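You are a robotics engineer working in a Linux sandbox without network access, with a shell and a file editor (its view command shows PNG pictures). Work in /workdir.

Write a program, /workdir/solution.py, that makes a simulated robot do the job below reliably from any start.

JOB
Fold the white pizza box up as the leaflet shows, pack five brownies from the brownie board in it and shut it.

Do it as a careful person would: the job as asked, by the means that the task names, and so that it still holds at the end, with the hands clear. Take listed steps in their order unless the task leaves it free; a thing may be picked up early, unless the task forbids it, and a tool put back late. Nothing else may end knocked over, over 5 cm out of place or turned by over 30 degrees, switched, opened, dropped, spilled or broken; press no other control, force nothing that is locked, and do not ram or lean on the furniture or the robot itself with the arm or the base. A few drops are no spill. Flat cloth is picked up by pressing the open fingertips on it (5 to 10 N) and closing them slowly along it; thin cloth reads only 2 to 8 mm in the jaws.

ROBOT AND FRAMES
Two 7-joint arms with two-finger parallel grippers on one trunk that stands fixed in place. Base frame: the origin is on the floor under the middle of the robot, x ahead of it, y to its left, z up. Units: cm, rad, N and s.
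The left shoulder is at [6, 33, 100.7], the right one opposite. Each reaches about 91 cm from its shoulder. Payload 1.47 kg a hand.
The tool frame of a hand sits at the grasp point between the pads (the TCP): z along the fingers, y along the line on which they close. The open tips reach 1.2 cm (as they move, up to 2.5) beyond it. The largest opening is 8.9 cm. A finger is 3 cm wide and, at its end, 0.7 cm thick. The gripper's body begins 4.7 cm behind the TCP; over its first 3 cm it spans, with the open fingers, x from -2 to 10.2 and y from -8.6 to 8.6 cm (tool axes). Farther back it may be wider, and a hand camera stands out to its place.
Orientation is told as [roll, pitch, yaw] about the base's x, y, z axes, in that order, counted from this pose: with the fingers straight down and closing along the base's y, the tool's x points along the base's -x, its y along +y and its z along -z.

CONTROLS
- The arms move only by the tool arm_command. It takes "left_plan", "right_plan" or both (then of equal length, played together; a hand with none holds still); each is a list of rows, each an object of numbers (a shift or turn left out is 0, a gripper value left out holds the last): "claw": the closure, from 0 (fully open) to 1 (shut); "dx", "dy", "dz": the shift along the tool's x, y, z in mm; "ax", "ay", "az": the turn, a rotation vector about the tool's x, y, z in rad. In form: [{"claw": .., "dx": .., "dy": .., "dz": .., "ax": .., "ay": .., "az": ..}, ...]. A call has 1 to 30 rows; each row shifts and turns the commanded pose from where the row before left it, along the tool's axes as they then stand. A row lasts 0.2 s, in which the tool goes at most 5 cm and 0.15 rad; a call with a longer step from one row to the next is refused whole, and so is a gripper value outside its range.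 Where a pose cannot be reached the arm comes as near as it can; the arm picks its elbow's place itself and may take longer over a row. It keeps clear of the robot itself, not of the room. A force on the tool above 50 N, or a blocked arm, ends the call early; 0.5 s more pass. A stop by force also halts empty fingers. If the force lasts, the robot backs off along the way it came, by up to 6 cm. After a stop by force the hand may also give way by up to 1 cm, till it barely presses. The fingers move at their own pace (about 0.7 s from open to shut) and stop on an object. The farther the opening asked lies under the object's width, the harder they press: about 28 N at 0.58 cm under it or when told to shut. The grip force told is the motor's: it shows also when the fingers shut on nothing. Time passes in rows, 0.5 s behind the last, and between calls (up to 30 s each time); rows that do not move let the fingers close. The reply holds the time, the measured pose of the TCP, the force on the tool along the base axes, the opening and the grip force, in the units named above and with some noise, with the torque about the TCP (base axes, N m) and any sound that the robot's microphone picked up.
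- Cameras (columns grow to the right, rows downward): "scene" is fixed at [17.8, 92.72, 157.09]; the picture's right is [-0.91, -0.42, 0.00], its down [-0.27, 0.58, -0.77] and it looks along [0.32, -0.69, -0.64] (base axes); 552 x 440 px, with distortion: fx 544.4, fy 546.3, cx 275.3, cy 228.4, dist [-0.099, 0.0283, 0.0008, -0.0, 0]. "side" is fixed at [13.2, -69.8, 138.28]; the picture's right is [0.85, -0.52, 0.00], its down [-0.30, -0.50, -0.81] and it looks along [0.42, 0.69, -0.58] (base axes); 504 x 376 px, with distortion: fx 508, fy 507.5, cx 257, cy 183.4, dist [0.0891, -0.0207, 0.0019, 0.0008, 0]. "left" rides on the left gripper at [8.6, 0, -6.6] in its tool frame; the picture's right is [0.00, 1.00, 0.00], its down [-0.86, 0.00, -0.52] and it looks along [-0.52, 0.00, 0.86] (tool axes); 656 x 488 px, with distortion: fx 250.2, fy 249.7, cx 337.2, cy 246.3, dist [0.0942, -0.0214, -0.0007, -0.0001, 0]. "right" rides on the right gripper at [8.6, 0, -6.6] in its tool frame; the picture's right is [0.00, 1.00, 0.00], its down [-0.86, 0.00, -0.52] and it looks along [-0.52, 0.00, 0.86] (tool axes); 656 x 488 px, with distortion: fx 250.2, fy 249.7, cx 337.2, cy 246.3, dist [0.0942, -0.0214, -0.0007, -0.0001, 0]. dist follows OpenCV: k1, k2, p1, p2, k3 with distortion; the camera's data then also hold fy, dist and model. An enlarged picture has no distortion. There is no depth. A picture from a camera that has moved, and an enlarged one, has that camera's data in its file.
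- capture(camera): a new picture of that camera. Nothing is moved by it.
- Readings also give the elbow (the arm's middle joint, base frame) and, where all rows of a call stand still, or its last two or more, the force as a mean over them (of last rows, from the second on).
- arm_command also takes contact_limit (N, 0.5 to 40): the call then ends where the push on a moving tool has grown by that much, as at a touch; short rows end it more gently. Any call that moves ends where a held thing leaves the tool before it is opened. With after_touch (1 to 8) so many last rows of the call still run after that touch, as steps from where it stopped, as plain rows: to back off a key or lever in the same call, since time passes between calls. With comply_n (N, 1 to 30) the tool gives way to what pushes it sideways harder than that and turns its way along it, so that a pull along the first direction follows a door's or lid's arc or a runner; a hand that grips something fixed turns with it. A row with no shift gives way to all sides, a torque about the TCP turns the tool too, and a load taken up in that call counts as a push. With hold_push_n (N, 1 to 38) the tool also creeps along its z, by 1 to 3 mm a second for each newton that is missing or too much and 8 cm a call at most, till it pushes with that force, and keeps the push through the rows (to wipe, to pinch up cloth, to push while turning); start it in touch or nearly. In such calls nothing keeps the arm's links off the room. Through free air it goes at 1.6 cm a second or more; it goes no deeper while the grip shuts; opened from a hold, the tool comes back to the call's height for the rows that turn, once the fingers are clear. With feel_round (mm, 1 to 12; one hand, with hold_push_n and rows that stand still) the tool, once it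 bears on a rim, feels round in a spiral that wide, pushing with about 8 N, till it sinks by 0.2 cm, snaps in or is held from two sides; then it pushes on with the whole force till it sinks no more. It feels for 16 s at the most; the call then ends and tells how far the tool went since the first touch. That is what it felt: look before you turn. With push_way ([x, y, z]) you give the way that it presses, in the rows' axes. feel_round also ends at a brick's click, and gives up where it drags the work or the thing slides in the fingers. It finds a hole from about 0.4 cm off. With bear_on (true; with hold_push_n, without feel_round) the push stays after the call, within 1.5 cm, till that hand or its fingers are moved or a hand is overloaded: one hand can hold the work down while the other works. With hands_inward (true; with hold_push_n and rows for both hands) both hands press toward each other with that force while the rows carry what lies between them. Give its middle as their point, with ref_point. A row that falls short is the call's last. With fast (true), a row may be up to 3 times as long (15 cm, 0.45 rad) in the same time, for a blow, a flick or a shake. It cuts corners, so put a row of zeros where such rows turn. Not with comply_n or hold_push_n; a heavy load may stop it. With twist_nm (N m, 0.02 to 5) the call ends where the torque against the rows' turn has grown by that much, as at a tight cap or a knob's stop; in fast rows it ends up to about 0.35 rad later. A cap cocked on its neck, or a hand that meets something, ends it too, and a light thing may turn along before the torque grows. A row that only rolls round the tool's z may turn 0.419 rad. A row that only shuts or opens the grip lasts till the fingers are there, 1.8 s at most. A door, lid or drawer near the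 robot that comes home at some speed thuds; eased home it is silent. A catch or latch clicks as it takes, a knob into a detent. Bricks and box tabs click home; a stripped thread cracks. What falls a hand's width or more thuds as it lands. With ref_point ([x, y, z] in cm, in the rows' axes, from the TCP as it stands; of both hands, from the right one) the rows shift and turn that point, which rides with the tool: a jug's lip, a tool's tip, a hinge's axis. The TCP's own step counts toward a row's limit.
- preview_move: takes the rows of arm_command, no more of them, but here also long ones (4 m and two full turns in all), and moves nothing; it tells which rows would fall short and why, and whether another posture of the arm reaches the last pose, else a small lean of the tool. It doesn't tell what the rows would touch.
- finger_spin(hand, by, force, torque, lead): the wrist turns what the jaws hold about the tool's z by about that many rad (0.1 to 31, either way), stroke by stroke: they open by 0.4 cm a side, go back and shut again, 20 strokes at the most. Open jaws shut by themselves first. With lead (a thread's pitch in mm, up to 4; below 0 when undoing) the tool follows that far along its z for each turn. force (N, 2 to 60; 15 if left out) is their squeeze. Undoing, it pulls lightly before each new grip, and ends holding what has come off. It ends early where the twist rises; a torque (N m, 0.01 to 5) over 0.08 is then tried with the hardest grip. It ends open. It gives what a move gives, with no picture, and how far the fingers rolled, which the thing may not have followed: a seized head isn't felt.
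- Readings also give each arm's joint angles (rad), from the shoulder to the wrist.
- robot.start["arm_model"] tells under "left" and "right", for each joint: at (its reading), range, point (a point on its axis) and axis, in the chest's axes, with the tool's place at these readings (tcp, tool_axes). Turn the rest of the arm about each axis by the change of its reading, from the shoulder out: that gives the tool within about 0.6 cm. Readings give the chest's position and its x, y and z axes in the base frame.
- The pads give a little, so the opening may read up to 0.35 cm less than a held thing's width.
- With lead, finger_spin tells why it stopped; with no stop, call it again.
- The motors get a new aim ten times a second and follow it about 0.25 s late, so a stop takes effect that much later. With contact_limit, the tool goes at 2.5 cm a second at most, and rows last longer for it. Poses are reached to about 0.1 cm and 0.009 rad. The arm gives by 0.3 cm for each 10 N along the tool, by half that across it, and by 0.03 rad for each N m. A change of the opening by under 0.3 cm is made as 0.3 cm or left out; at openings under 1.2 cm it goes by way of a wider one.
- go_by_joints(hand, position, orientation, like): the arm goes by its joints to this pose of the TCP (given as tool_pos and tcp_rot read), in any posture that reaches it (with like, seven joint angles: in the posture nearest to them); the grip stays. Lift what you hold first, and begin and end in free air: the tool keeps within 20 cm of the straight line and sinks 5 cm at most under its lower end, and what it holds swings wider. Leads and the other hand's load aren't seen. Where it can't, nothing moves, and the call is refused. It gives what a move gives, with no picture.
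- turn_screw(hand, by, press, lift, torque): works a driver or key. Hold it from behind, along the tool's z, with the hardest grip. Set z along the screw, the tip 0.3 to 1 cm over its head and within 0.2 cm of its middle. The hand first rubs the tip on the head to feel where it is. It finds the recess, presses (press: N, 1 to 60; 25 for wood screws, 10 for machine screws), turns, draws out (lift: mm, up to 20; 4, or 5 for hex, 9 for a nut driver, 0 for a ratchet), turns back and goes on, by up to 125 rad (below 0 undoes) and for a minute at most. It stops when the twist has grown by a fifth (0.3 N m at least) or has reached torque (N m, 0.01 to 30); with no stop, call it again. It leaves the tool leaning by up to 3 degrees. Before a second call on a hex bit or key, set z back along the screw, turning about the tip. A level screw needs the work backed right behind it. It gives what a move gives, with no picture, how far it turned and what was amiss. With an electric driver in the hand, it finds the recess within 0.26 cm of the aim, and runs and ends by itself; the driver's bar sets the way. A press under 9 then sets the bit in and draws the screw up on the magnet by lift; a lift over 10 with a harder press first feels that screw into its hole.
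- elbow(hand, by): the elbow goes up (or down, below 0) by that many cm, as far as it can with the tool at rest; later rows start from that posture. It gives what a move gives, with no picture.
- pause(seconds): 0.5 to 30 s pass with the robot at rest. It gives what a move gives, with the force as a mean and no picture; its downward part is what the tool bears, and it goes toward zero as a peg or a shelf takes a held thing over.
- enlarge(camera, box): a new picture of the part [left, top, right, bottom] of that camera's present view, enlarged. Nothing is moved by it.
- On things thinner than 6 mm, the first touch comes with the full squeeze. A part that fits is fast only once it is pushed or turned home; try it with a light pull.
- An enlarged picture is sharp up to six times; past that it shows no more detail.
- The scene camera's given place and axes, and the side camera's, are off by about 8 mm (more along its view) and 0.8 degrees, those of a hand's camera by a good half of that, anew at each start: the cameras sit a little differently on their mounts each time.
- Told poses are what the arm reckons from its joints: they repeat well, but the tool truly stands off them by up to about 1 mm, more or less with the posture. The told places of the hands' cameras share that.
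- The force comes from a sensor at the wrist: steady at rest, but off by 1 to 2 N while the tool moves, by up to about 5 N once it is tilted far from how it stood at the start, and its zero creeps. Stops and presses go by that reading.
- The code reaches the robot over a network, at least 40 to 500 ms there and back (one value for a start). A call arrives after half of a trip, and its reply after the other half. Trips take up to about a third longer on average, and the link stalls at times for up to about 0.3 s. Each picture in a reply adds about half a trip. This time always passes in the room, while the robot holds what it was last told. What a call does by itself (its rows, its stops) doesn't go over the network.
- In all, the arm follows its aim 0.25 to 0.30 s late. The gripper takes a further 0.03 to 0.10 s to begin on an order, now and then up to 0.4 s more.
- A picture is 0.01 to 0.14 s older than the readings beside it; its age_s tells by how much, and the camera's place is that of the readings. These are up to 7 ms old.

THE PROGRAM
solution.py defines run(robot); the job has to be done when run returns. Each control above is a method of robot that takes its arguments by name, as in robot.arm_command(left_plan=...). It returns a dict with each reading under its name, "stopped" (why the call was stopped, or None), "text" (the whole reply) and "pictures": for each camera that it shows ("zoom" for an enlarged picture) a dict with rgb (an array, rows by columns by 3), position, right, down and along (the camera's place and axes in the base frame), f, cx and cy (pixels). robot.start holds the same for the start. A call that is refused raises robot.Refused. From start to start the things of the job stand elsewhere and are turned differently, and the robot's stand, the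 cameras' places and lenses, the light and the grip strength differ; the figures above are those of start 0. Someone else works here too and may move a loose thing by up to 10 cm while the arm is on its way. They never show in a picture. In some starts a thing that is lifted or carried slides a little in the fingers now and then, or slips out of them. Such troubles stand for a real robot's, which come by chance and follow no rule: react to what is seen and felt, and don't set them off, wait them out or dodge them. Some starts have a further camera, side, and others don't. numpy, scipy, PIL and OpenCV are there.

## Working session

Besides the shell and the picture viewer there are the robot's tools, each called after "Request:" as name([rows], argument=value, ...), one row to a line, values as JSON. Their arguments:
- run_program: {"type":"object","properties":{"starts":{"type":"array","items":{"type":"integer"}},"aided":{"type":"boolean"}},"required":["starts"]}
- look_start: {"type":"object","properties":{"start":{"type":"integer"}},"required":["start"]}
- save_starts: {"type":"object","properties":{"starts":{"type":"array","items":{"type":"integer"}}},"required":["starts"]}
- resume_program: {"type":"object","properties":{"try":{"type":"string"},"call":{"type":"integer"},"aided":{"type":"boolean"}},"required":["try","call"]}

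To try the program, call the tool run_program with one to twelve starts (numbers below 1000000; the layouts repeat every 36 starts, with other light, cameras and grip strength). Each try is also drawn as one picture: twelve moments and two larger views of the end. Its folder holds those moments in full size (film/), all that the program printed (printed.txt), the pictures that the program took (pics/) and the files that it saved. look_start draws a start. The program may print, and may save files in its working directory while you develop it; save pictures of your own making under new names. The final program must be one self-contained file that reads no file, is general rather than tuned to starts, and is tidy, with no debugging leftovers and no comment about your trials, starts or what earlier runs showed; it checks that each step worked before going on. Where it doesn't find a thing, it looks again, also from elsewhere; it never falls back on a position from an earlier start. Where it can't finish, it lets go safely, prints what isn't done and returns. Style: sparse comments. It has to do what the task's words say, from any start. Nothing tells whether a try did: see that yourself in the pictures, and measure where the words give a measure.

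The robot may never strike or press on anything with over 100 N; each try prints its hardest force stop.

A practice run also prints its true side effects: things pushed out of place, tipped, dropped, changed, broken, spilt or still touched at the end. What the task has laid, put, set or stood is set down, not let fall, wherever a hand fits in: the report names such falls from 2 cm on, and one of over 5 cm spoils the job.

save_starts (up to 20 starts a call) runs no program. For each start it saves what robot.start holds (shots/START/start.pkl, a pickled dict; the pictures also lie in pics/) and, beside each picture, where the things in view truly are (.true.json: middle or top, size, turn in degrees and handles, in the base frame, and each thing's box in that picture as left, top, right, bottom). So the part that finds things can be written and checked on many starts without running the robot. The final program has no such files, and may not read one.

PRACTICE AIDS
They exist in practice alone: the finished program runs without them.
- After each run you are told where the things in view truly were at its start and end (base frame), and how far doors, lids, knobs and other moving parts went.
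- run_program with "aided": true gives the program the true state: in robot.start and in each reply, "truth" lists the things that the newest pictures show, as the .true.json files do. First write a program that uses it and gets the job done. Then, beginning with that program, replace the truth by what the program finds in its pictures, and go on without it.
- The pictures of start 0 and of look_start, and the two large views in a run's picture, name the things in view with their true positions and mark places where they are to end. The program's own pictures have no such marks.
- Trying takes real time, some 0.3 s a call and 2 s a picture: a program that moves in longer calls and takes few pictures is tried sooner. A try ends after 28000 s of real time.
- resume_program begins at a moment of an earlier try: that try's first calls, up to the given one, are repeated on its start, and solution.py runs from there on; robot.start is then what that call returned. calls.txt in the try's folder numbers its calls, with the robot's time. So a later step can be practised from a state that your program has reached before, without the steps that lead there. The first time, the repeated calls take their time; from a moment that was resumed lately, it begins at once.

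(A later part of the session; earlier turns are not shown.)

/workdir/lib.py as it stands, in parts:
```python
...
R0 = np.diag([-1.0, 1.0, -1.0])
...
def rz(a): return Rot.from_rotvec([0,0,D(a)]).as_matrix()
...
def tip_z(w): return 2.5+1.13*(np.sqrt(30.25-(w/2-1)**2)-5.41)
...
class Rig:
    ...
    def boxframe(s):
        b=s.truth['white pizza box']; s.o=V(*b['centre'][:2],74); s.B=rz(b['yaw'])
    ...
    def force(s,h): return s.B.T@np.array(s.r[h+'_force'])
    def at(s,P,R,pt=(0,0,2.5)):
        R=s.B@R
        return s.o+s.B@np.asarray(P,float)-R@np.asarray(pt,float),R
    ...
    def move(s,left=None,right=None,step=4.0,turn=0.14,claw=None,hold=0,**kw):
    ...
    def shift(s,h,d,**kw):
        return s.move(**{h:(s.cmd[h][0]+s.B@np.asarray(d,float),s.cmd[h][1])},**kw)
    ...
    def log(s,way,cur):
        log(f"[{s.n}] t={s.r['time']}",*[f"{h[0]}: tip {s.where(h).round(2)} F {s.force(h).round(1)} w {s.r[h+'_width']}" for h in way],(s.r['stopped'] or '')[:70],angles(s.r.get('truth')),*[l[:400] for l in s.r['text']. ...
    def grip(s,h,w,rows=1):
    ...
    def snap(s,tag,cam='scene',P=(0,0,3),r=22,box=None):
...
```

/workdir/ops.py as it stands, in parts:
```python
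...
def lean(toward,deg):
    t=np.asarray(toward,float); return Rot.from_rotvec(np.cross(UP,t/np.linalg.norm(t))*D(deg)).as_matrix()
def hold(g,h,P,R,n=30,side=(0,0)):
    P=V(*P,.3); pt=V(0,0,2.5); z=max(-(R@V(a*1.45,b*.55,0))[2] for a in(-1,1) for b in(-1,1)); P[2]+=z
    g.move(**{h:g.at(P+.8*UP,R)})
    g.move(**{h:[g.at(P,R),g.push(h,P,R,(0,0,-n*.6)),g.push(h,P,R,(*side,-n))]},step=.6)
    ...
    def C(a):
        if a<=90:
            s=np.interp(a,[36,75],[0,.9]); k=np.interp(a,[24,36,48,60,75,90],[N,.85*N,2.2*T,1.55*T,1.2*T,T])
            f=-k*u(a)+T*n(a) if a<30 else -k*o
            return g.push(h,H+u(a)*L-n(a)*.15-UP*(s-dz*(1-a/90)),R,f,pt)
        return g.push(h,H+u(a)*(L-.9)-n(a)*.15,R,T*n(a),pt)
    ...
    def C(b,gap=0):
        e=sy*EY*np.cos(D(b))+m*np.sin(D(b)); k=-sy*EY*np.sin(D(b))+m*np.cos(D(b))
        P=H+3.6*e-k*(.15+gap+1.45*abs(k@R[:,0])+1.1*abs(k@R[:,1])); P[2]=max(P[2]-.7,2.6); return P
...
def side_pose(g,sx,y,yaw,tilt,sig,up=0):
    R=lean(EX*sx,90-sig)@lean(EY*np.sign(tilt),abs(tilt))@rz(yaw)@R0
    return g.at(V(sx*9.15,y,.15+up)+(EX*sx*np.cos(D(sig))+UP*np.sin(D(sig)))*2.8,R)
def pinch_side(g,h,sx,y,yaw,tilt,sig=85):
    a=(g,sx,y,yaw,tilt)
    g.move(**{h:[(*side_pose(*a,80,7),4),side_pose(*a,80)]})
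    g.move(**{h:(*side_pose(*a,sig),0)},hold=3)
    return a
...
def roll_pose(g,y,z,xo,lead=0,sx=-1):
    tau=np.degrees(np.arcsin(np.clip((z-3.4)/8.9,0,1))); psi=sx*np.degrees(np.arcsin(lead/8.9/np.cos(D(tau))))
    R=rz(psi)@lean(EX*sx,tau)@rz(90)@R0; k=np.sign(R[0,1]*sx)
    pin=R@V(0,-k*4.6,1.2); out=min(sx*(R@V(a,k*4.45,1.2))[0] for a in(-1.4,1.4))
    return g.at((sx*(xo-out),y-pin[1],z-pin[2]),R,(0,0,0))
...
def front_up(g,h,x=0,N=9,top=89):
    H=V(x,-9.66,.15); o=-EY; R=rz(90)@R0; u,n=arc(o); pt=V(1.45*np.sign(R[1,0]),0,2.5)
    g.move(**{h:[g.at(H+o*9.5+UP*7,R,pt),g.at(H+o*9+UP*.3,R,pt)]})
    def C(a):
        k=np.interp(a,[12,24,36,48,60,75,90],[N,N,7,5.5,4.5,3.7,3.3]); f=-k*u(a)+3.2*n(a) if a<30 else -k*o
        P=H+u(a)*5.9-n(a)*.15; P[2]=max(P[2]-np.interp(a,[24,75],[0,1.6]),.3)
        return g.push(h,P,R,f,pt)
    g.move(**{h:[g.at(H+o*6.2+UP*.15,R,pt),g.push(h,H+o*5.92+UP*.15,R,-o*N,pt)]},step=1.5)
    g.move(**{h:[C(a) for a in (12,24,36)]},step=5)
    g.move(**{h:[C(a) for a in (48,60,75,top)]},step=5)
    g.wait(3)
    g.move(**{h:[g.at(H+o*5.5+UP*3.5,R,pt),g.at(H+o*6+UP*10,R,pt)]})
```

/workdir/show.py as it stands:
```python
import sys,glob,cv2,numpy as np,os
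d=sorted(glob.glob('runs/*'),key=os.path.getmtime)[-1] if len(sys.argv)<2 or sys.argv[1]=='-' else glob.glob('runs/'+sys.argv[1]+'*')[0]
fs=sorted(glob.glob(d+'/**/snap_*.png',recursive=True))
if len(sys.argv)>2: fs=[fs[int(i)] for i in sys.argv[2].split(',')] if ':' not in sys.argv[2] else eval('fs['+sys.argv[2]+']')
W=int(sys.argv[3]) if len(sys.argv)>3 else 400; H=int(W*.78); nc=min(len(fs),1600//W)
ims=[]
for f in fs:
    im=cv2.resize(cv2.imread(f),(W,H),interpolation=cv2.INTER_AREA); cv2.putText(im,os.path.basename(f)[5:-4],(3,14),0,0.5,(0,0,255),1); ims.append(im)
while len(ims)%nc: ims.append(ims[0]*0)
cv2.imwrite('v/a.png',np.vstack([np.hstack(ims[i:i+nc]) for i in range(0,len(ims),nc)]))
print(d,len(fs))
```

```bash
cd /workdir && ./L | cut -c1-200; python3 show.py - : 520
```

```text
[48] SNAP s lbe=1 lfe=84 ls=78 rbe=-1 rs=78 [([51.8, 9.4, 74.1], 0.0, 0)]
[49] t=95.1 l: tip [-0.76  7.37  7.08] F [ 1.5  0.1 -1.3] w 0.0  lbe=1 ls=78 rbe=-1 rfe=81 rs=78
[50] t=96.8 l: tip [ -0.05 -11.65   8.92] F [ 2.4  0.3 -1.4] w 0.0  lfe=84 ls=78 rfe=81 rs=78
[51] t=98.0 l: tip [ -0.13 -11.66   1.37] F [ 1.9  0.  -1.6] w 0.0  lfe=84 ls=78 rfe=81 rs=78
[52] t=100.1 l: tip [ -0.12 -11.61   0.46] F [ 2.   4.4 31.6] w 0.0  lfe=84 ls=78 rfe=81 rs=78
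[53] t=101.7 r: tip [ -0.19 -22.66   0.61] F [ 0.2  0.1 -0.3] w 0.0  lfe=84 ls=78 rfe=81 rs=78
[54] t=103.8 r: tip [ -0.16 -21.83  -0.05] F [  1.  -15.5   1.7] w 0.0  lfe=84 ls=78 rfe=81 rs=78
  edge [ -0.16 -20.39  -0.05] [  0.8 -15.6   2. ]
[55] t=106.6 r: tip [ -0.21 -14.46   3.26] F [ 0.5 -3.   0.5] w 0.0  iw=116 lfe=84 ls=78 rbe=-1 rfe=81 rs=78 wt=15
[56] wait [ 1.9  4.5 32. ] [ 0.5 -2.7  0.2]
[57] t=111.9 r: tip [ -0.13 -20.08   9.33] F [ 0.2  0.4 -0.5] w 0.0  iw=64 lfe=84 ls=78 rfe=81 rs=78 wt=4
[58] SNAP iw iw=64 lfe=84 ls=78 rfe=81 rs=78 wt=4 [([51.6, 9.4, 74.2], 0.0, 0)]
[59] t=113.2 l: tip [ -1.01 -10.45   5.36] F [ 1.8 -0.1 -1.6] w 0.0  iw=64 lfe=84 ls=78 rfe=81 rs=78 wt=4
[60] t=114.4 l: tip [-0.24 -0.93  6.97] F [ 1.5  0.  -1.2] w 0.0  iw=64 lfe=84 ls=78 rbe=-1 rfe=81 rs=78 wt=4
[61] t=115.5 l: tip [-0.16 -0.87  1.33] F [ 1.5  0.  -1. ] w 0.0  iw=64 lfe=84 ls=78 rbe=-1 rfe=81 rs=78 wt=4
[62] t=117.3 l: tip [-0.17 -0.81  0.31] F [ 2.9  2.2 24.2] w 0.0  iw=64 lfe=84 ls=78 rbe=-1 rfe=81 rs=78 wt=4
[63] t=118.6 r: tip [ -0.09 -20.12   0.27] F [-0.1  0.5 -0.3] w 0.0  iw=64 lfe=84 ls=78 rbe=-1 rfe=81 rs=78 wt=4
[64] t=119.9 r: tip [ -0.11 -16.82   0.22] F [-0.6 -6.9  0.9] w 0.0  fw=1 iw=84 lfe=84 ls=78 rbe=-1 rfe=81 rs=78 wt=7
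[65] t=121.1 r: tip [ -0.13 -15.95   3.03] F [-0.7 -8.8  1.5] w 0.0  fw=30 iw=73 lfe=84 ls=78 rbe=-1 rfe=81 rs=78 wt=7
[66] t=122.4 r: tip [  0.09 -15.11   3.94] F [ 0.  -2.1 -0.1] w 0.0 stopped in row 4 (left hand): the force on the tool passed its limit a fw=37 iw=66 lfe=84 ls=78 rbe=-1 rfe=81 rs=78 wt=5 stops so fa
[67] wait [0.1 2.7 3.6] [-0.1 -0.7 -0.6]
[68] t=127.2 r: tip [ -0.03 -17.05  10.23] F [ 0.5  0.1 -0.3] w 0.0  fw=23 iw=65 lfe=84 ls=78 rbe=-1 rfe=81 rs=78 wt=4 stops so far: 1, the hardest at 50 N
[69] SNAP fw fw=23 iw=65 lfe=84 ls=78 rbe=-1 rfe=81 rs=78 wt=4 [([51.3, 10.0, 74.1], 0.0, 0)]
runs/028_start24 3
```

```bash
cd /workdir && grep "^\[66\]" runs/028_start24/log.txt; cat runs/028_start24/printed.txt | tail -5; sed -n '60,70p' runs/028_start24/calls.txt | cut -c1-600; ls runs/028_start24/film; grep "^\[74\]" runs/027_start24/log.txt
```

```text
[66] t=122.4 r: tip [  0.09 -15.11   3.94] F [ 0.  -2.1 -0.1] w 0.0 stopped in row 4 (left hand): the force on the tool passed its limit a fw=37 iw=66 lfe=84 ls=78 rbe=-1 rfe=81 rs=78 wt=5 stops so far: 1, the hardest at 50 N
60 114.4 s arm_command
61 115.5 s arm_command
62 117.3 s arm_command
63 118.6 s arm_command
64 119.9 s arm_command
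65 121.1 s arm_command
66 122.4 s arm_command
67 126.0 s pause
68 127.2 s arm_command
69 127.3 s enlarge
00_92s.png
01_94s.png
02_94s.png
03_100s.png
04_107s.png
05_107s.png
06_113s.png
07_113s.png
08_120s.png
09_127s.png
10_127s.png
11_127s.png
[74] t=145.3 r: tip [-5.02 -6.05  0.18] F [-0.4  1.5  1.5] w 8.9 stopped in row 1 (left hand): the force on the tool passed its limit a fw=88 iw=58 lbe=1 lfe=90 ls=90 rbe=-1 rs=90 wt=94 stops so far: 1, the hardest at 50 N
```

View /workdir/runs/028_start24/film.png

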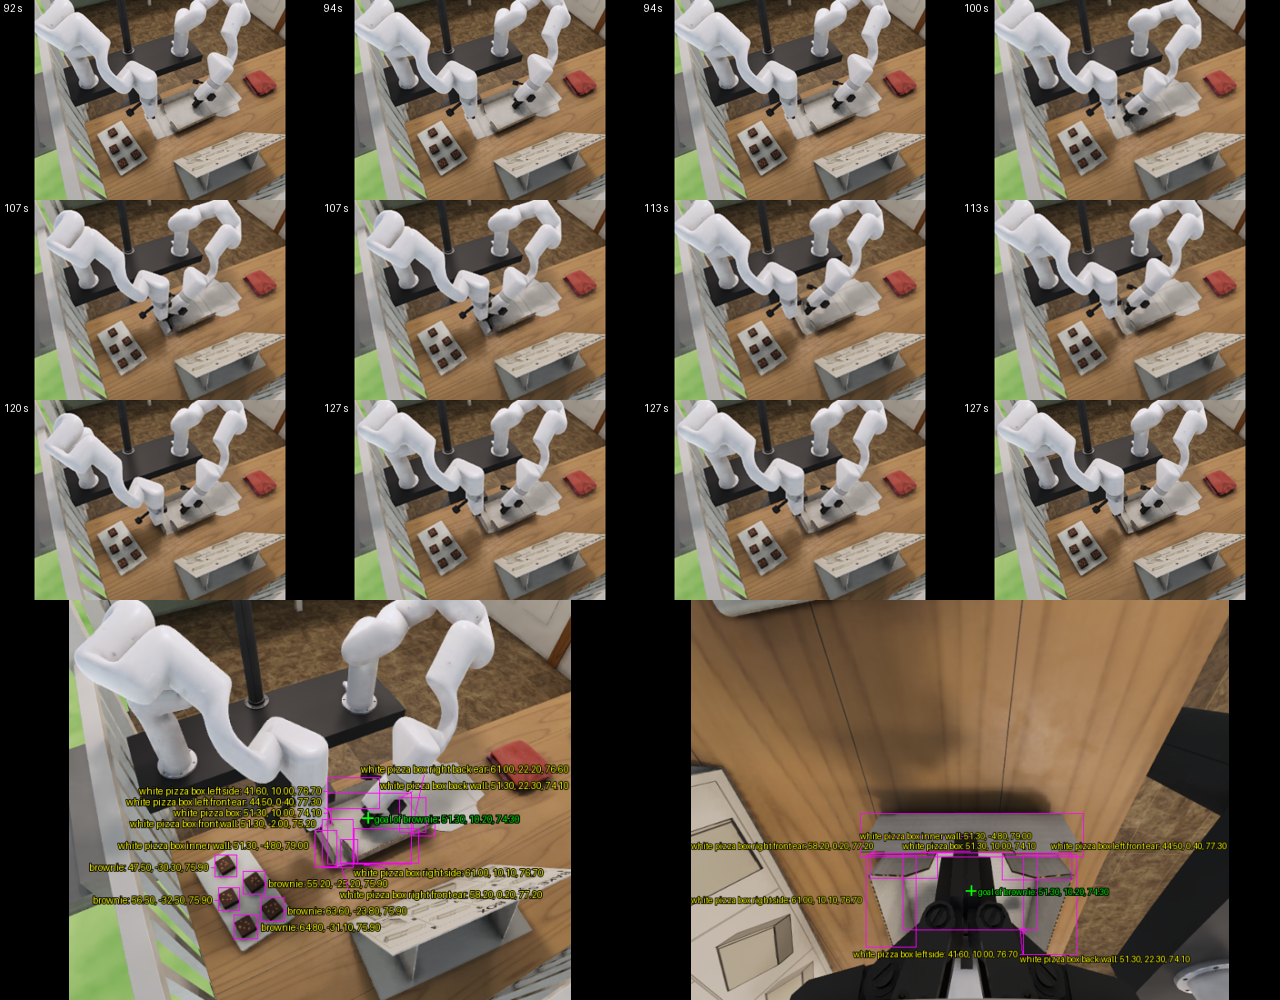

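```bash
cd /workdir && python3 - <<'EOF'
s=open('lib.py').read()
s=s.replace("""for h in way],(s.r['stopped'] or '')[:70]""","""for h in way],*[f"({h[0]} F {s.force(h).round(0)})" for h in ('left','right') if h not in way and np.linalg.norm(s.force(h))>3.5],(s.r['stopped'] or '')[:260]""")
open('lib.py','w').write(s)
s=open('ops.py').read()
s=s.replace("""    g.move(**{h:[C(a) for a in (48,60,75,top)]},step=5)
""","""    for a in (48,60,68,75,82,top):
        if g.move(**{h:C(a)},step=5): break
""")
open('ops.py','w').write(s)
EOF
cat > e.py <<'EOF'
def run(robot):
    np.set_printoptions(suppress=True,linewidth=200)
    g=Rig(robot)
    front_up(g,'right')
    g.snap('fw',P=(0,-12,3),r=16)
EOF
./B 028 62
```

```text
Tue Dec 29 02:33:53 2026
```

Request:
resume_program(try="028_start24", call=62, aided=true)

```text
start 24: the program ran to its end; ended at 132 s after 13 calls; force stops 0; side effects: sale box is still touched; picture: runs/029_start24/film.png
truly, at the start (base frame, cm): white pizza box middle [52.1, 10.0, 74.1], turned 0.0 degrees; brownie middle [64.8, -31.1, 75.9], turned 97.0 degrees; white pizza box inside top [52.1, 10.1, 74.3], turned 0.0 degrees; brownie middle [63.6, -23.8, 75.9], turned 105.0 degrees; brownie middle [56.5, -32.5, 75.9], turned 96.0 degrees; brownie middle [47.5, -30.3, 75.9], turned 100.0 degrees; brownie middle [55.2, -25.2, 75.9], turned 102.0 degrees; white pizza box left side middle [40.4, 9.9, 74.1], turned to 0.0 degrees (shut 90.0, open 0.0); white pizza box left back ear middle [40.4, 22.1, 74.1], turned to 0.0 degrees (shut 90.0, open 0.0); white pizza box left front ear middle [40.5, -2.3, 74.1], turned to -0.0 degrees (shut 90.0, open 0.0); white pizza box back wall middle [52.1, 22.2, 74.1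], turned to -0.0 degrees (shut 90.0, open 0.0); white pizza box front wall middle [52.2, -2.3, 74.1], turned to -0.0 degrees (shut 90.0, open 0.0); white pizza box wall top middle [52.2, -5.1, 74.1], turned to -0.0 degrees (shut 90.0, open 0.0); white pizza box right side middle [63.8, 10.0, 74.1], turned to 0.0 degrees (shut 90.0, open 0.0); white pizza box inner wall middle [52.2, -8.0, 74.1], turned to 0.0 degrees (shut 90.0, open 0.0); white pizza box right back ear middle [63.8, 22.2, 74.1], turned to 0.0 degrees (shut 90.0, open 0.0)
truly, at the end (base frame, cm): white pizza box middle [51.2, 9.8, 74.1], turned 0.0 degrees; brownie middle [64.8, -31.1, 75.9], turned 97.0 degrees; white pizza box inside top [51.2, 10.0, 74.3], turned 0.0 degrees; brownie middle [63.6, -23.8, 75.9], turned 105.0 degrees; brownie middle [56.5, -32.5, 75.9], turned 96.0 degrees; brownie middle [47.5, -30.3, 75.9], turned 100.0 degrees; brownie middle [55.2, -25.2, 75.9], turned 102.0 degrees; white pizza box inner wall middle [51.2, -2.9, 80.6], turned to 63.8 degrees (shut 90.0, open 0.0); white pizza box right side middle [61.0, 9.8, 76.6], turned to 76.5 degrees (shut 90.0, open 0.0); white pizza box wall top middle [51.2, -3.7, 78.0], turned to 3.5 degrees (shut 90.0, open 0.0); white pizza box left side middle [41.5, 9.8, 76.7], turned to 77.4 degrees (shut 90.0, open 0.0); white pizza box front wall middle [51.2, -1.7, 76.0], turned to 45.4 degrees (shut 90.0, open 0.0); white pizza box right front ear middle [58.2, 0.0, 77.3], turned to 80.7 degrees (shut 90.0, open 0.0); white pizza box left front ear middle [44.4, 0.2, 77.3], turned to 84.5 degrees (shut 90.0, open 0.0); white pizza box back wall middle [51.2, 22.0, 74.1], turned to 0.0 degrees (shut 90.0, open 0.0); white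 pizza box right back ear middle [61.0, 22.0, 76.6], turned to -1.1 degrees (shut 90.0, open 0.0)
truly, parts that move: white pizza box left side turns from 90 (shut) to 0 (open) degrees: 0 at the start, 0 to 78 on the way, 77.4 at the end; white pizza box left back ear turns from 90 (shut) to 0 (open) degrees: 0 at the start, 0 to 0.7 on the way, 0.7 at the end; white pizza box left front ear turns from 90 (shut) to 0 (open) degrees: -0 at the start, -0 to 92.2 on the way, 84.5 at the end; white pizza box back wall turns from 90 (shut) to 0 (open) degrees: -0 at the start, -0 to -0 on the way, 0 at the end; white pizza box front wall turns from 90 (shut) to 0 (open) degrees: -0 at the start, -0 to 90.9 on the way, 45.4 at the end; white pizza box wall top turns from 90 (shut) to 0 (open) degrees: -0 at the start, -0 to 15.2 on the way, 3.5 at the end; white pizza box right side turns from 90 (shut) to 0 (open) degrees: 0 at the start, 0 to 78.4 on the way, 76.5 at the end; white pizza box inner wall turns from 90 (shut) to 0 (open) degrees: 0 at the start, -0.1 to 117.4 on the way, 63.8 at the end
```

```bash
cd /workdir && ./L | cut -c1-400
```

```text
[63] t=118.6 r: tip [ -0.11 -20.14   0.29] F [-0.1  0.5 -0.3] w 0.0 (l F [ 3.  2. 24.])  iw=64 lfe=84 ls=78 rbe=-1 rfe=81 rs=78 wt=4
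[64] t=119.9 r: tip [ -0.12 -16.82   0.2 ] F [-0.6 -6.9  0.9] w 0.0 (l F [ 3.  2. 24.])  fw=1 iw=84 lfe=84 ls=78 rbe=-1 rfe=81 rs=78 wt=7
[65] t=121.1 r: tip [ -0.12 -15.94   3.05] F [-1.2 -8.2  1.3] w 0.0 (l F [ 3.  2. 24.])  fw=30 iw=72 lfe=84 ls=78 rbe=-1 rfe=81 rs=78 wt=7
[66] t=122.0 r: tip [ -0.13 -15.48   3.72] F [ -4.1 -12.1   5.8] w 0.0 (l F [ 3.  3. 24.])  fw=38 iw=72 lfe=84 ls=78 rbe=-1 rfe=81 rs=78 wt=7
[67] t=122.8 r: tip [  0.07 -14.62   4.4 ] F [ -3.7 -13.6  11.6] w 0.0 (l F [ 3.  4. 24.])  fw=49 iw=68 lfe=84 ls=78 rbe=-1 rfe=81 rs=78 wt=6
[68] t=123.7 r: tip [  0.07 -13.71   5.01] F [ -7.1 -14.2  18.8] w 0.0 (l F [ 3.  4. 24.])  fw=60 iw=65 lfe=84 ls=78 rbe=-1 rfe=81 rs=78 wt=6
[69] t=124.6 r: tip [  0.05 -12.67   5.46] F [ -9.  -11.   25.1] w 0.0 (l F [ 3.  4. 24.])  fw=71 iw=65 lfe=84 ls=78 rbe=-1 rfe=84 rs=77 wt=5
[70] t=125.4 r: tip [  0.08 -11.43   5.75] F [-6.1 -4.3 24.4] w 0.0 (l F [ 3.  4. 24.])  fw=84 iw=65 lfe=88 ls=77 rbe=-1 rfe=88 rs=76 wt=4
[71] t=126.3 r: tip [  0.07 -10.74   5.77] F [-5.3 -3.9 22.6] w 0.0 (l F [ 3.  3. 24.])  fw=91 iw=64 lfe=92 ls=77 rbe=-1 rfe=92 rs=76 wt=4
[72] wait [ 2.1  4.4 24.9] [-5.1 -3.9 22.3]
[73] t=131.3 r: tip [ -0.09 -17.18  10.01] F [ 0.1  0.3 -0.2] w 0.0 (l F [ 2.  5. 26.])  fw=45 iw=64 lfe=84 ls=77 rbe=-1 rfe=81 rs=76 wt=4
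[75] SNAP fw fw=45 iw=64 lfe=84 ls=77 rbe=-1 rfe=81 rs=76 wt=4 [([51.2, 9.8, 74.1], 0.0, 0)]
```

```bash
cd /workdir && cat >> ops.py <<'EOF'
def strad(g,y,z,tau,w,x=0):
    R=lean(-EY,tau)@rz(180)@R0
    return (*g.at((x,y,z),R,(0,w/2,tip_z(w))),w)
def roll_in(g,h='right'):
    S=lambda *a: strad(g,*a); Y=-9.85
    g.move(**{h:[S(-17.5,9,58,8.9),S(-15,3,58,8.9)]})
    g.move(**{h:[S(-12.5,3,58,8.9),S(-11.3,3.6,58,8.9),S(Y,4.2,58,8.9)]},step=1.5)
    g.snap('up',P=(0,-10,5),r=14)
    for a in ((4.2,45,5.2),(4.2,25,5),(4,0,4.4),(3.4,0,4),(2.9,0,3.6),(2.4,0,3.1),(2,0,2.7),(1.7,0,2.2),(1.5,0,1.8),(1.4,0,1.3)):
        if g.move(**{h:S(Y,*a)},step=1.5): return
    p,R,_=S(Y,1.4,0,.95)
    g.move(**{h:(p,R,0)},hold=3)
EOF
cat > e.py <<'EOF'
def run(robot):
    np.set_printoptions(suppress=True,linewidth=200)
    g=Rig(robot)
    g.shift('left',(0,1,7))
    LH=lean((0,1,0),30)@rz(0)@R0
    g.move(left=(*g.at((0,6,7),LH),0)); g.snap('a',P=(0,-10,5),r=14); g.boxframe()
    hold(g,'left',(0,6),LH,15,(0,-1))
    roll_in(g)
    g.snap('pinch',P=(0,-10,5),r=14); g.snap('pinch',cam='right')
    g.shift('right',(0,0,-.4),step=.2); g.shift('right',(0,0,-.4),step=.2)
    g.snap('down',cam='right')
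    g.move(right=(*g.cmd['right'],3),hold=3); g.shift('right',(0,0,7))
    g.snap('end',cam='right'); g.snap('end',P=(0,-10,5),r=14)
EOF
./B 029 73
```

```text
Tue Dec 29 02:36:20 2026
```

Request:
resume_program(try="029_start24", call=73, aided=true)

```text
start 24: the program ran to its end; ended at 164 s after 29 calls; force stops 0; side effects: sale box is still touched; sale box inner is still touched; picture: runs/030_start24/film.png
truly, at the start (base frame, cm): white pizza box middle [52.1, 10.0, 74.1], turned 0.0 degrees; brownie middle [64.8, -31.1, 75.9], turned 97.0 degrees; white pizza box inside top [52.1, 10.1, 74.3], turned 0.0 degrees; brownie middle [63.6, -23.8, 75.9], turned 105.0 degrees; brownie middle [56.5, -32.5, 75.9], turned 96.0 degrees; brownie middle [47.5, -30.3, 75.9], turned 100.0 degrees; brownie middle [55.2, -25.2, 75.9], turned 102.0 degrees; white pizza box left side middle [40.4, 9.9, 74.1], turned to 0.0 degrees (shut 90.0, open 0.0); white pizza box left back ear middle [40.4, 22.1, 74.1], turned to 0.0 degrees (shut 90.0, open 0.0); white pizza box left front ear middle [40.5, -2.3, 74.1], turned to -0.0 degrees (shut 90.0, open 0.0); white pizza box back wall middle [52.1, 22.2, 74.1], turned to -0.0 degrees (shut 90.0, open 0.0); white pizza box front wall middle [52.2, -2.3, 74.1], turned to -0.0 degrees (shut 90.0, open 0.0); white pizza box wall top middle [52.2, -5.1, 74.1], turned to -0.0 degrees (shut 90.0, open 0.0); white pizza box right side middle [63.8, 10.0, 74.1], turned to 0.0 degrees (shut 90.0, open 0.0); white pizza box inner wall middle [52.2, -8.0, 74.1], turned to 0.0 degrees (shut 90.0, open 0.0); white pizza box right back ear middle [63.8, 22.2, 74.1], turned to 0.0 degrees (shut 90.0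, open 0.0)
truly, at the end (base frame, cm): white pizza box middle [50.8, 8.7, 74.1], turned -2.0 degrees; brownie middle [64.8, -31.1, 75.9], turned 97.0 degrees; white pizza box inside top [50.8, 8.9, 74.3], turned -2.0 degrees; brownie middle [63.6, -23.8, 75.9], turned 105.0 degrees; brownie middle [56.5, -32.5, 75.9], turned 96.0 degrees; brownie middle [47.5, -30.3, 75.9], turned 100.0 degrees; brownie middle [55.2, -25.2, 75.9], turned 102.0 degrees; white pizza box back wall middle [51.1, 21.0, 74.1], turned to 0.0 degrees (shut 90.0, open 0.0); white pizza box inner wall middle [50.5, -2.3, 80.4], turned to 75.9 degrees (shut 90.0, open 0.0); white pizza box wall top middle [50.4, -4.1, 78.6], turned to 12.0 degrees (shut 90.0, open 0.0); white pizza box front wall middle [50.5, -2.5, 76.2], turned to 53.3 degrees (shut 90.0, open 0.0); white pizza box right front ear middle [57.4, -1.2, 77.2], turned to 80.7 degrees (shut 90.0, open 0.0); white pizza box left back ear middle [41.5, 21.2, 76.7], turned to 0.7 degrees (shut 90.0, open 0.0); white pizza box left front ear middle [43.7, -0.7, 77.2], turned to 84.5 degrees (shut 90.0, open 0.0); white pizza box right back ear middle [60.8, 20.6, 76.6], turned to -1.1 degrees (shut 90.0, open 0.0); white pizza box left side middle [41.1, 9.0, 76.7], turned to 78.1 degrees (shut 90.0, open 0.0)
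truly, parts that move: white pizza box left side turns from 90 (shut) to 0 (open) degrees: 0 at the start, 0 to 85 on the way, 78.1 at the end; white pizza box left back ear turns from 90 (shut) to 0 (open) degrees: 0 at the start, 0 to 0.7 on the way, 0.7 at the end; white pizza box left front ear turns from 90 (shut) to 0 (open) degrees: -0 at the start, -0 to 95.4 on the way, 84.5 at the end; white pizza box back wall turns from 90 (shut) to 0 (open) degrees: -0 at the start, -0.1 to -0 on the way, 0 at the end; white pizza box front wall turns from 90 (shut) to 0 (open) degrees: -0 at the start, -0 to 91.5 on the way, 53.3 at the end; white pizza box wall top turns from 90 (shut) to 0 (open) degrees: -0 at the start, -0 to 25.1 on the way, 12 at the end; white pizza box right side turns from 90 (shut) to 0 (open) degrees: 0 at the start, 0 to 85.1 on the way, 85 at the end; white pizza box inner wall turns from 90 (shut) to 0 (open) degrees: 0 at the start, 0 to 114.3 on the way, 75.9 at the end
```

```bash
cd /workdir && ./L | cut -c1-300; python3 show.py - : 400
```

```text
[74] t=132.4 l: tip [-0.95  0.33  5.82] F [ 1.5 -0.1 -0.8] w 0.0  fw=45 iw=64 lfe=84 ls=77 rbe=-1 rfe=81 rs=76 wt=4
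[75] t=133.6 l: tip [-0.2   6.2   6.96] F [ 1.4  0.  -1.1] w 0.0  fw=45 iw=64 lfe=84 ls=77 rbe=-1 rfe=81 rs=76 wt=4
[77] SNAP a fw=45 iw=64 lbe=1 ls=77 rbe=-1 rfe=81 rs=76 wt=4 [([50.9, 10.0, 74.2], 0.0, 0)]
[78] t=135.0 l: tip [-0.16  6.13  1.34] F [ 1.3 -0.1 -1.1] w 0.0  fw=45 iw=64 lbe=1 ls=77 rbe=-1 rfe=81 rs=76 wt=4
[79] t=136.5 l: tip [-0.19  6.12  0.33] F [ 2.   0.9 11.4] w 0.0  fw=45 iw=64 lbe=1 ls=77 rbe=-1 rfe=81 rs=76 wt=4
[80] t=140.4 r: tip [ -0.15 -12.77   8.82] F [-0.5 -1.  -0.1] w 8.9 stopped in row 16 (right hand): the arm was blocked (forearm on something outside); the commanded pose is now the measured one fw=45 iw=64 lbe=1 lfe=84 ls=77 rbe=-1 rfe=81 wt=4 the right forearm leant on something, up to 25 N stops 
[81] t=141.5 r: tip [  0.44 -12.37   8.3 ] F [-0.5 -1.1 -0.1] w 8.9 stopped in row 3 (right hand): the arm was blocked; the commanded pose is now the measured one fw=45 iw=64 lbe=1 lfe=84 ls=77 rbe=-1 rfe=81 wt=4 the right forearm leant on something, up to 43 N hardest press of base, trunk or arm so
[82] SNAP up fw=45 iw=64 lbe=1 lfe=84 ls=77 rbe=-1 rfe=81 wt=4 [([50.9, 10.0, 74.1], 0.0, 0)]
[83] t=143.2 r: tip [ 0.22 -7.96  6.16] F [ 1.4 -2.2  3.7] w 5.44  fw=78 iw=70 lbe=1 lfe=86 ls=77 rbe=-1 rfe=86 wt=6 the right forearm leant on something, up to 12 N hardest press of base, trunk or arm so far: 40 N stops so far: 2
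[84] t=144.5 r: tip [ 0.15 -7.33  5.51] F [-0.3 -0.2  6. ] w 5.18  fw=87 iw=79 lbe=1 lfe=89 ls=77 rbe=-1 rfe=94 wt=6 hardest press of base, trunk or arm so far: 40 N stops so far: 2
[85] t=146.0 r: tip [ 0.18 -6.66  5.49] F [-2.2  5.5 19.6] w 4.83  fw=91 iw=84 lbe=1 lfe=95 ls=78 rbe=-1 rfe=100 wt=5 hardest press of base, trunk or arm so far: 40 N stops so far: 2
[86] t=147.4 r: tip [ 0.17 -6.79  5.36] F [-3.9  3.4 26. ] w 4.45  fw=92 iw=87 lbe=1 lfe=95 ls=79 rbe=-1 rfe=101 wt=7 hardest press of base, trunk or arm so far: 40 N stops so far: 2
[87] t=148.9 r: tip [ 0.19 -6.79  5.09] F [-4.   4.5 28. ] w 4.06  fw=91 iw=91 lbe=1 lfe=95 ls=80 rbe=-1 rfe=101 wt=7 hardest press of base, trunk or arm so far: 40 N stops so far: 2
[88] t=150.3 r: tip [ 0.2  -7.23  4.46] F [-2.5  1.6 21. ] w 3.55  fw=90 iw=102 lbe=1 lfe=91 ls=82 rbe=-1 rfe=95 wt=10 hardest press of base, trunk or arm so far: 40 N stops so far: 2
[89] t=151.7 r: tip [ 0.2  -7.49  3.55] F [ 0.   5.9 18.2] w 3.04  fw=89 iw=110 lbe=1 lfe=90 ls=83 rbe=-1 rfe=90 wt=18 hardest press of base, trunk or arm so far: 40 N stops so far: 2
[90] t=153.5 r: tip [ 0.18 -7.86  3.07] F [ 0.9  7.6 13.6] w 2.5  fw=89 iw=112 lbe=1 lfe=90 ls=84 rbe=-1 rfe=90 wt=25 hardest press of base, trunk or arm so far: 40 N stops so far: 2
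[91] t=154.9 r: tip [ 0.19 -7.89  3.03] F [ 0.4  8.5 16.2] w 2.53  fw=89 iw=113 lbe=1 lfe=90 ls=85 rbe=-1 rfe=90 wt=25 hardest press of base, trunk or arm so far: 40 N stops so far: 2
[92] t=155.8 r: tip [ 0.18 -7.97  3.02] F [ 0.6 10.6 17.3] w 2.53  fw=89 iw=113 lbe=1 lfe=89 ls=85 rbe=-1 rfe=89 wt=25 hardest press of base, trunk or arm so far: 40 N stops so far: 2
[93] t=157.3 r: tip [ 0.16 -8.22  3.  ] F [ 0.7 10.8 17.5] w 2.53  fw=89 iw=114 lbe=1 lfe=89 ls=85 rbe=-1 rfe=89 wt=25 hardest press of base, trunk or arm so far: 40 N stops so far: 2
[94] SNAP pinch fw=89 iw=114 lbe=1 lfe=89 ls=85 rbe=-1 rfe=89 wt=25 [([50.8, 9.4, 74.2], -1.0, 0)]
[95] SNAP pinch fw=89 iw=114 lbe=1 lfe=89 ls=85 rbe=-1 rfe=89 wt=25 [([50.8, 9.4, 74.2], -1.0, 0)]
[96] t=158.7 r: tip [ 0.17 -8.2   2.95] F [-2.4  8.3 24.3] w 2.53  fw=89 iw=114 lbe=1 lfe=89 ls=85 rbe=-1 rfe=89 wt=25 hardest press of base, trunk or arm so far: 40 N stops so far: 2
[97] t=159.7 r: tip [ 0.21 -8.04  2.76] F [-2.8  9.  27.7] w 2.53  fw=89 iw=114 lbe=1 lfe=89 rbe=-1 rfe=89 rs=85 wt=25 hardest press of base, trunk or arm so far: 40 N stops so far: 2
[98] SNAP down fw=89 iw=114 lbe=1 lfe=89 rbe=-1 rfe=89 rs=85 wt=25 [([50.8, 9.4, 74.2], -1.0, 0)]
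[99] t=162.7 r: tip [ 0.19 -7.67  3.21] F [-0.4  2.5  3.1] w 3.17  fw=88 iw=110 lbe=1 lfe=89 rbe=-1 rfe=89 rs=85 wt=20 hardest press of base, trunk or arm so far: 40 N stops so far: 2
[100] t=163.9 r: tip [-0.01 -9.46  7.68] F [-0.1  0.3  0.4] w 2.94  fw=54 iw=76 lbe=1 lfe=84 ls=78 rbe=-1 rfe=81 wt=12 hardest press of base, trunk or arm so far: 40 N stops so far: 2
[101] SNAP end fw=54 iw=76 lbe=1 lfe=84 ls=78 rbe=-1 rfe=81 wt=12 [([50.8, 8.7, 74.1], -2.0, 0)]
[102] SNAP end fw=53 iw=76 lbe=1 lfe=84 ls=78 rbe=-1 rfe=81 wt=12 [([50.8, 8.7, 74.1], -2.0, 0)]
runs/030_start24 7
```

```bash
cd /workdir && sed -n '/^def run/,$p' runs/026_start24/solution.py; cut -c1-200 runs/026_start24/log.txt; grep -n "^\[5[5-9]\]\|^\[6[0-9]\]" runs/025_start24/log.txt | cut -c1-200
```

```text
def run(robot):
    np.set_printoptions(suppress=True,linewidth=200)
    g=Rig(robot); a=(g,1,5,90,35)
    def S(psi,x,y,z):
        R=rz(90+psi)@R0; k=np.sign((rz(90)@R0)[0,1])
        c=[R@V(i*1.45,k*j,1.2) for i in(-1,1) for j in(4.45,5.1)]; m=R@V(0,k*4.7,1.2)
        return g.at((x-m[0],y-min(p[1] for p in c),z+1.2),R,(0,0,0))
    g.move(right=[S(0,-3.5,-5.6,3.1)]+[S(p,-3.5,-5.6,3.1) for p in(15,30,45,60,75,90)],step=2)
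    g.snap('swing',cam='right')
    R=rz(180)@R0
    def Pn(w,yin,z): return (*g.at((-3.5,yin-w/2,z),R,(0,0,tip_z(w))),w)
    for w,y,z in((6.5,-6.,2.6),(4.5,-6.6,2.0),(3.2,-7.2,1.6),(2.4,-7.45,1.5)):
        g.move(right=Pn(w,y,z),hold=2)
    g.move(left=(*side_pose(*a,89),3),hold=2)
    for w,y,z in((1.8,-8.,1.5),(1.2,-8.6,1.5),(0,-9.3,1.5)):
        g.move(right=Pn(w,y,z),hold=3); log(g.r['right_grip_force'])
    g.snap('end',cam='left'); g.snap('end',cam='right')
    g.move(right=Pn(4,-7.3,1.5),hold=3)
[66] t=135.0 r: tip [ -3.57 -10.09   1.78] F [-0.9  1.1  2. ] w 8.9  fw=87 iw=31 lfe=89 ls=89 rbe=-1 rfe=89 rs=89 wt=92
[67] SNAP swing fw=87 iw=31 lfe=89 ls=89 rbe=-1 rfe=89 rs=89 wt=92 [([51.7, 9.3, 74.2], 1.0, 0)]
[68] t=136.5 r: tip [-3.57 -9.27  2.19] F [-0.1  2.4  1.4] w 6.56  fw=88 iw=36 lfe=90 ls=89 rbe=-1 rfe=89 rs=89 wt=93
[69] t=137.7 r: tip [-3.51 -8.91  2.  ] F [-0.4  1.5  3.1] w 4.51  fw=88 iw=45 lfe=90 ls=90 rbe=-1 rfe=90 rs=90 wt=95
[70] t=139.0 r: tip [-3.54 -8.76  1.72] F [-0.6  2.9  2.6] w 3.26  fw=88 iw=51 lfe=90 ls=90 rbe=-1 rfe=90 rs=90 wt=96
[71] t=140.3 r: tip [-3.55 -8.79  1.62] F [-1.   0.7  2.8] w 2.56  fw=89 iw=60 lfe=90 ls=90 rbe=-1 rfe=90 rs=90 wt=96
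[72] t=141.7 l: tip [9.09 5.16 2.99] F [ 1.7 -0.1 -1.2] w 3.01  fw=89 iw=60 lfe=90 ls=90 rbe=-1 rfe=90 rs=90 wt=97
[73] t=143.2 r: tip [-3.55 -8.99  1.59] F [-0.4  0.9  1.8] w 2.27  fw=89 iw=64 lfe=90 ls=90 rbe=-1 rfe=90 rs=90 wt=96
10.9
[74] t=144.6 r: tip [-3.53 -9.22  1.59] F [0.  1.5 2.1] w 2.18  fw=89 iw=69 lfe=90 ls=90 rbe=-1 rfe=90 rs=90 wt=93
19.5
[75] t=146.1 r: tip [-3.53 -9.23  1.59] F [-0.2  1.6  4. ] w 2.18  fw=89 iw=69 lfe=90 ls=89 rbe=-1 rfe=90 rs=89 wt=92
18.9
[76] SNAP end fw=89 iw=69 lfe=90 ls=89 rbe=-1 rfe=90 rs=89 wt=92 [([51.9, 9.0, 74.1], 0.0, 0)]
[77] SNAP end fw=89 iw=70 lfe=90 ls=89 rbe=-1 rfe=90 rs=89 wt=92 [([51.9, 9.0, 74.1], 0.0, 0)]
[78] t=148.8 r: tip [-3.51 -9.19  1.65] F [-0.5  1.   1.3] w 4.03  fw=88 iw=61 lfe=89 ls=89 rbe=-1 rfe=89 rs=89 wt=86
1:[55] t=110.7 l: tip [-0.16  0.2  10.01] F [ 1.5  0.  -0.9] w 0.0  iw=15 lfe=84 ls=78 rfe=81 rs=78 wt=6
2:[56] t=114.4 l: tip [9.55 5.15 2.95] F [ 1.8 -0.1 -1.4] w 4.0  iw=15 lfe=84 rbe=-1 rfe=81 rs=78 wt=6
3:[57] t=116.2 l: tip [9.47 5.16 2.9 ] F [ 1.5  0.3 -1.6] w 0.29  iw=15 lfe=84 rbe=-1 rfe=81 rs=80 wt=6
4:[58] t=118.7 r: tip [ -6.93 -22.86  -1.11] F [ 0.   0.3 -0.3] w 8.9  iw=15 lfe=84 rbe=-1 rfe=81 rs=80 wt=6
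5:[59] t=124.9 r: tip [-7.92 -9.58  4.96] F [ 0.6 -0.8  3.4] w 8.9  fw=65 iw=33 lfe=84 ls=78 rbe=-1 rfe=83 rs=79 wt=21
6:[60] t=126.1 l: tip [9.28 5.37 3.04] F [ 4.3  2.1 -1.2] w 0.29 r: tip [-6.09 -9.46  4.78] F [-3.2 -0.9  2.2] w 8.93  bw=-1 fw=76 iw=28 lfe=87 ls=84 rbe=-1 rfe=89 rs=89 wt=17
7:[61] SNAP f90 bw=-1 fw=76 iw=27 lfe=87 ls=84 rbe=-1 rfe=89 rs=89 wt=17 [([51.8, 9.7, 74.2], 0.0, 0)]
8:[62] t=127.6 r: tip [-6.06 -7.91  4.75] F [-2.  -1.1  1.8] w 8.93  bw=-1 fw=87 iw=25 lfe=89 ls=86 rbe=-1 rfe=89 rs=89 wt=16
9:[63] t=128.8 r: tip [-5.37 -6.68  4.29] F [-2.6 -2.3  3.3] w 8.9  fw=90 iw=34 lfe=91 ls=86 rbe=-1 rfe=90 rs=89 wt=26
10:[64] t=130.3 r: tip [-4.73 -5.07  3.34] F [-1.1 -2.1  3.8] w 8.93  fw=90 iw=34 lfe=91 ls=87 rbe=-1 rfe=90 rs=89 wt=56
11:[65] t=131.6 r: tip [-4.89 -4.    2.22] F [-1.7 -0.6  3.5] w 8.99  fw=90 iw=32 lfe=90 ls=90 rbe=-1 rfe=90 rs=89 wt=84
12:[66] SNAP roll fw=90 iw=32 lfe=90 ls=90 rbe=-1 rfe=90 rs=89 wt=84 [([51.6, 9.5, 74.2], 0.0, 0)]
13:[67] t=133.2 r: tip [-4.91 -5.09  0.93] F [0.2 2.9 2.7] w 8.99  fw=90 iw=43 lfe=90 ls=90 rbe=-1 rfe=90 rs=90 wt=96
14:[68] t=134.3 r: tip [-4.93 -6.09  0.38] F [-0.3  3.4  2. ] w 8.96  fw=90 iw=58 lfe=90 ls=90 rbe=-1 rfe=90 rs=90 wt=96
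15:[69] SNAP roll fw=90 iw=58 lfe=90 ls=90 rbe=-1 rfe=90 rs=90 wt=96 [([51.7, 9.2, 74.2], 1.0, 0)]
```

```bash
cd /workdir && cat >> ops.py <<'EOF'
def swipe(g,a):
    h='right'; A=lambda *b: roll_pose(g,*b)
    g.move(right=[(*A(-18,9,11.3,1),8.9),A(-17,3,11.3,1)])
    g.move(right=[A(y-1.45,z,11.3,l) for y,z,l in((-13.9,3,1),(-12,4,2),(-10.2,4.5,3))],step=1.5)
    g.move(right=A(-11.45,4.8,9.3,3),left=side_pose(*a,89.5),step=1)
    for y,z,l in((-9.85,6.,3),(-9.,6.1,2.5),(-7,6.05,1),(-5.6,5.9,0),(-4.6,5.4,0),(-3.9,4.5,0),(-3.7,3.4,0),(-4,2.4,0),(-4.6,1.7,0),(-5.3,1.4,0),(-5.7,1.4,0),(-6.1,1.4,0),(-6.4,1.4,0)):
        if g.move(right=A(y-1.45,z,9.3,l),step=1): break
EOF
cat > e.py <<'EOF'
def run(robot):
    np.set_printoptions(suppress=True,linewidth=200)
    g=Rig(robot)
    g.shift('left',(0,1,9)); g.snap('a',P=(0,-10,5),r=14); g.boxframe()
    a=pinch_side(g,'left',1,5,90,35,80)
    swipe(g,a)
    g.snap('pull',cam='left'); g.snap('pull',cam='right')
    g.shift('right',(0,0,-.4),step=.2); g.shift('right',(0,0,-.4),step=.2)
    g.snap('down',cam='left')
EOF
./B 029 73
```

```text
Tue Dec 29 02:39:26 2026
```

Request:
resume_program(try="029_start24", call=73, aided=true)

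```text
start 24: the program ran to its end; ended at 155 s after 20 calls; force stops 1, the hardest at 59 N; side effects: sale box front is still touched; sale box roll is still touched; sale box right side is still touched; sale box left side is still touched; picture: runs/031_start24/film.png
truly, at the start (base frame, cm): white pizza box middle [52.1, 10.0, 74.1], turned 0.0 degrees; brownie middle [64.8, -31.1, 75.9], turned 97.0 degrees; white pizza box inside top [52.1, 10.1, 74.3], turned 0.0 degrees; brownie middle [63.6, -23.8, 75.9], turned 105.0 degrees; brownie middle [56.5, -32.5, 75.9], turned 96.0 degrees; brownie middle [47.5, -30.3, 75.9], turned 100.0 degrees; brownie middle [55.2, -25.2, 75.9], turned 102.0 degrees; white pizza box left side middle [40.4, 9.9, 74.1], turned to 0.0 degrees (shut 90.0, open 0.0); white pizza box left back ear middle [40.4, 22.1, 74.1], turned to 0.0 degrees (shut 90.0, open 0.0); white pizza box left front ear middle [40.5, -2.3, 74.1], turned to -0.0 degrees (shut 90.0, open 0.0); white pizza box back wall middle [52.1, 22.2, 74.1], turned to -0.0 degrees (shut 90.0, open 0.0); white pizza box front wall middle [52.2, -2.3, 74.1], turned to -0.0 degrees (shut 90.0, open 0.0); white pizza box wall top middle [52.2, -5.1, 74.1], turned to -0.0 degrees (shut 90.0, open 0.0); white pizza box right side middle [63.8, 10.0, 74.1], turned to 0.0 degrees (shut 90.0, open 0.0); white pizza box inner wall middle [52.2, -8.0, 74.1], turned to 0.0 degrees (shut 90.0, open 0.0); white pizza box right back ear middle [63.8, 22.2, 74.1], turned to 0.0 degrees (shut 90.0, open 0.0)
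truly, at the end (base frame, cm): white pizza box middle [52.2, 13.6, 74.1], turned 0.0 degrees; brownie middle [64.8, -31.1, 75.9], turned 97.0 degrees; white pizza box inside top [52.2, 13.7, 74.3], turned 0.0 degrees; brownie middle [63.6, -23.8, 75.9], turned 105.0 degrees; brownie middle [56.5, -32.5, 75.9], turned 96.0 degrees; brownie middle [47.5, -30.3, 75.9], turned 100.0 degrees; brownie middle [55.2, -25.2, 75.9], turned 102.0 degrees; white pizza box left front ear middle [45.7, 4.3, 77.0], turned to 90.5 degrees (shut 90.0, open 0.0); white pizza box wall top middle [52.3, 4.0, 79.6], turned to 6.7 degrees (shut 90.0, open 0.0); white pizza box right side middle [61.4, 13.6, 76.7], turned to 90.3 degrees (shut 90.0, open 0.0); white pizza box front wall middle [52.3, 3.9, 76.7], turned to 90.5 degrees (shut 90.0, open 0.0); white pizza box right back ear middle [61.4, 25.8, 76.7], turned to -1.1 degrees (shut 90.0, open 0.0); white pizza box inner wall middle [52.3, 6.4, 80.7], turned to 63.8 degrees (shut 90.0, open 0.0); white pizza box left side middle [42.8, 13.5, 76.7], turned to 83.4 degrees (shut 90.0, open 0.0); white pizza box back wall middle [52.2, 25.8, 74.1], turned to 0.0 degrees (shut 90.0, open 0.0); white pizza box right front ear middle [58.5, 4.3, 76.7], turned to 90.1 degrees (shut 90.0, open 0.0)
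truly, parts that move: white pizza box left side turns from 90 (shut) to 0 (open) degrees: 0 at the start, 0 to 89.2 on the way, 83.4 at the end; white pizza box left back ear turns from 90 (shut) to 0 (open) degrees: 0 at the start, 0 to 0.7 on the way, 0.7 at the end; white pizza box left front ear turns from 90 (shut) to 0 (open) degrees: -0 at the start, -0 to 117.3 on the way, 90.5 at the end; white pizza box back wall turns from 90 (shut) to 0 (open) degrees: -0 at the start, -0.4 to 0.1 on the way, 0 at the end; white pizza box front wall turns from 90 (shut) to 0 (open) degrees: -0 at the start, -0 to 91.5 on the way, 90.5 at the end; white pizza box wall top turns from 90 (shut) to 0 (open) degrees: -0 at the start, -0 to 19.2 on the way, 6.7 at the end; white pizza box right side turns from 90 (shut) to 0 (open) degrees: 0 at the start, 0 to 91.4 on the way, 90.3 at the end; white pizza box inner wall turns from 90 (shut) to 0 (open) degrees: 0 at the start, 0 to 63.8 on the way, 63.8 at the end
```

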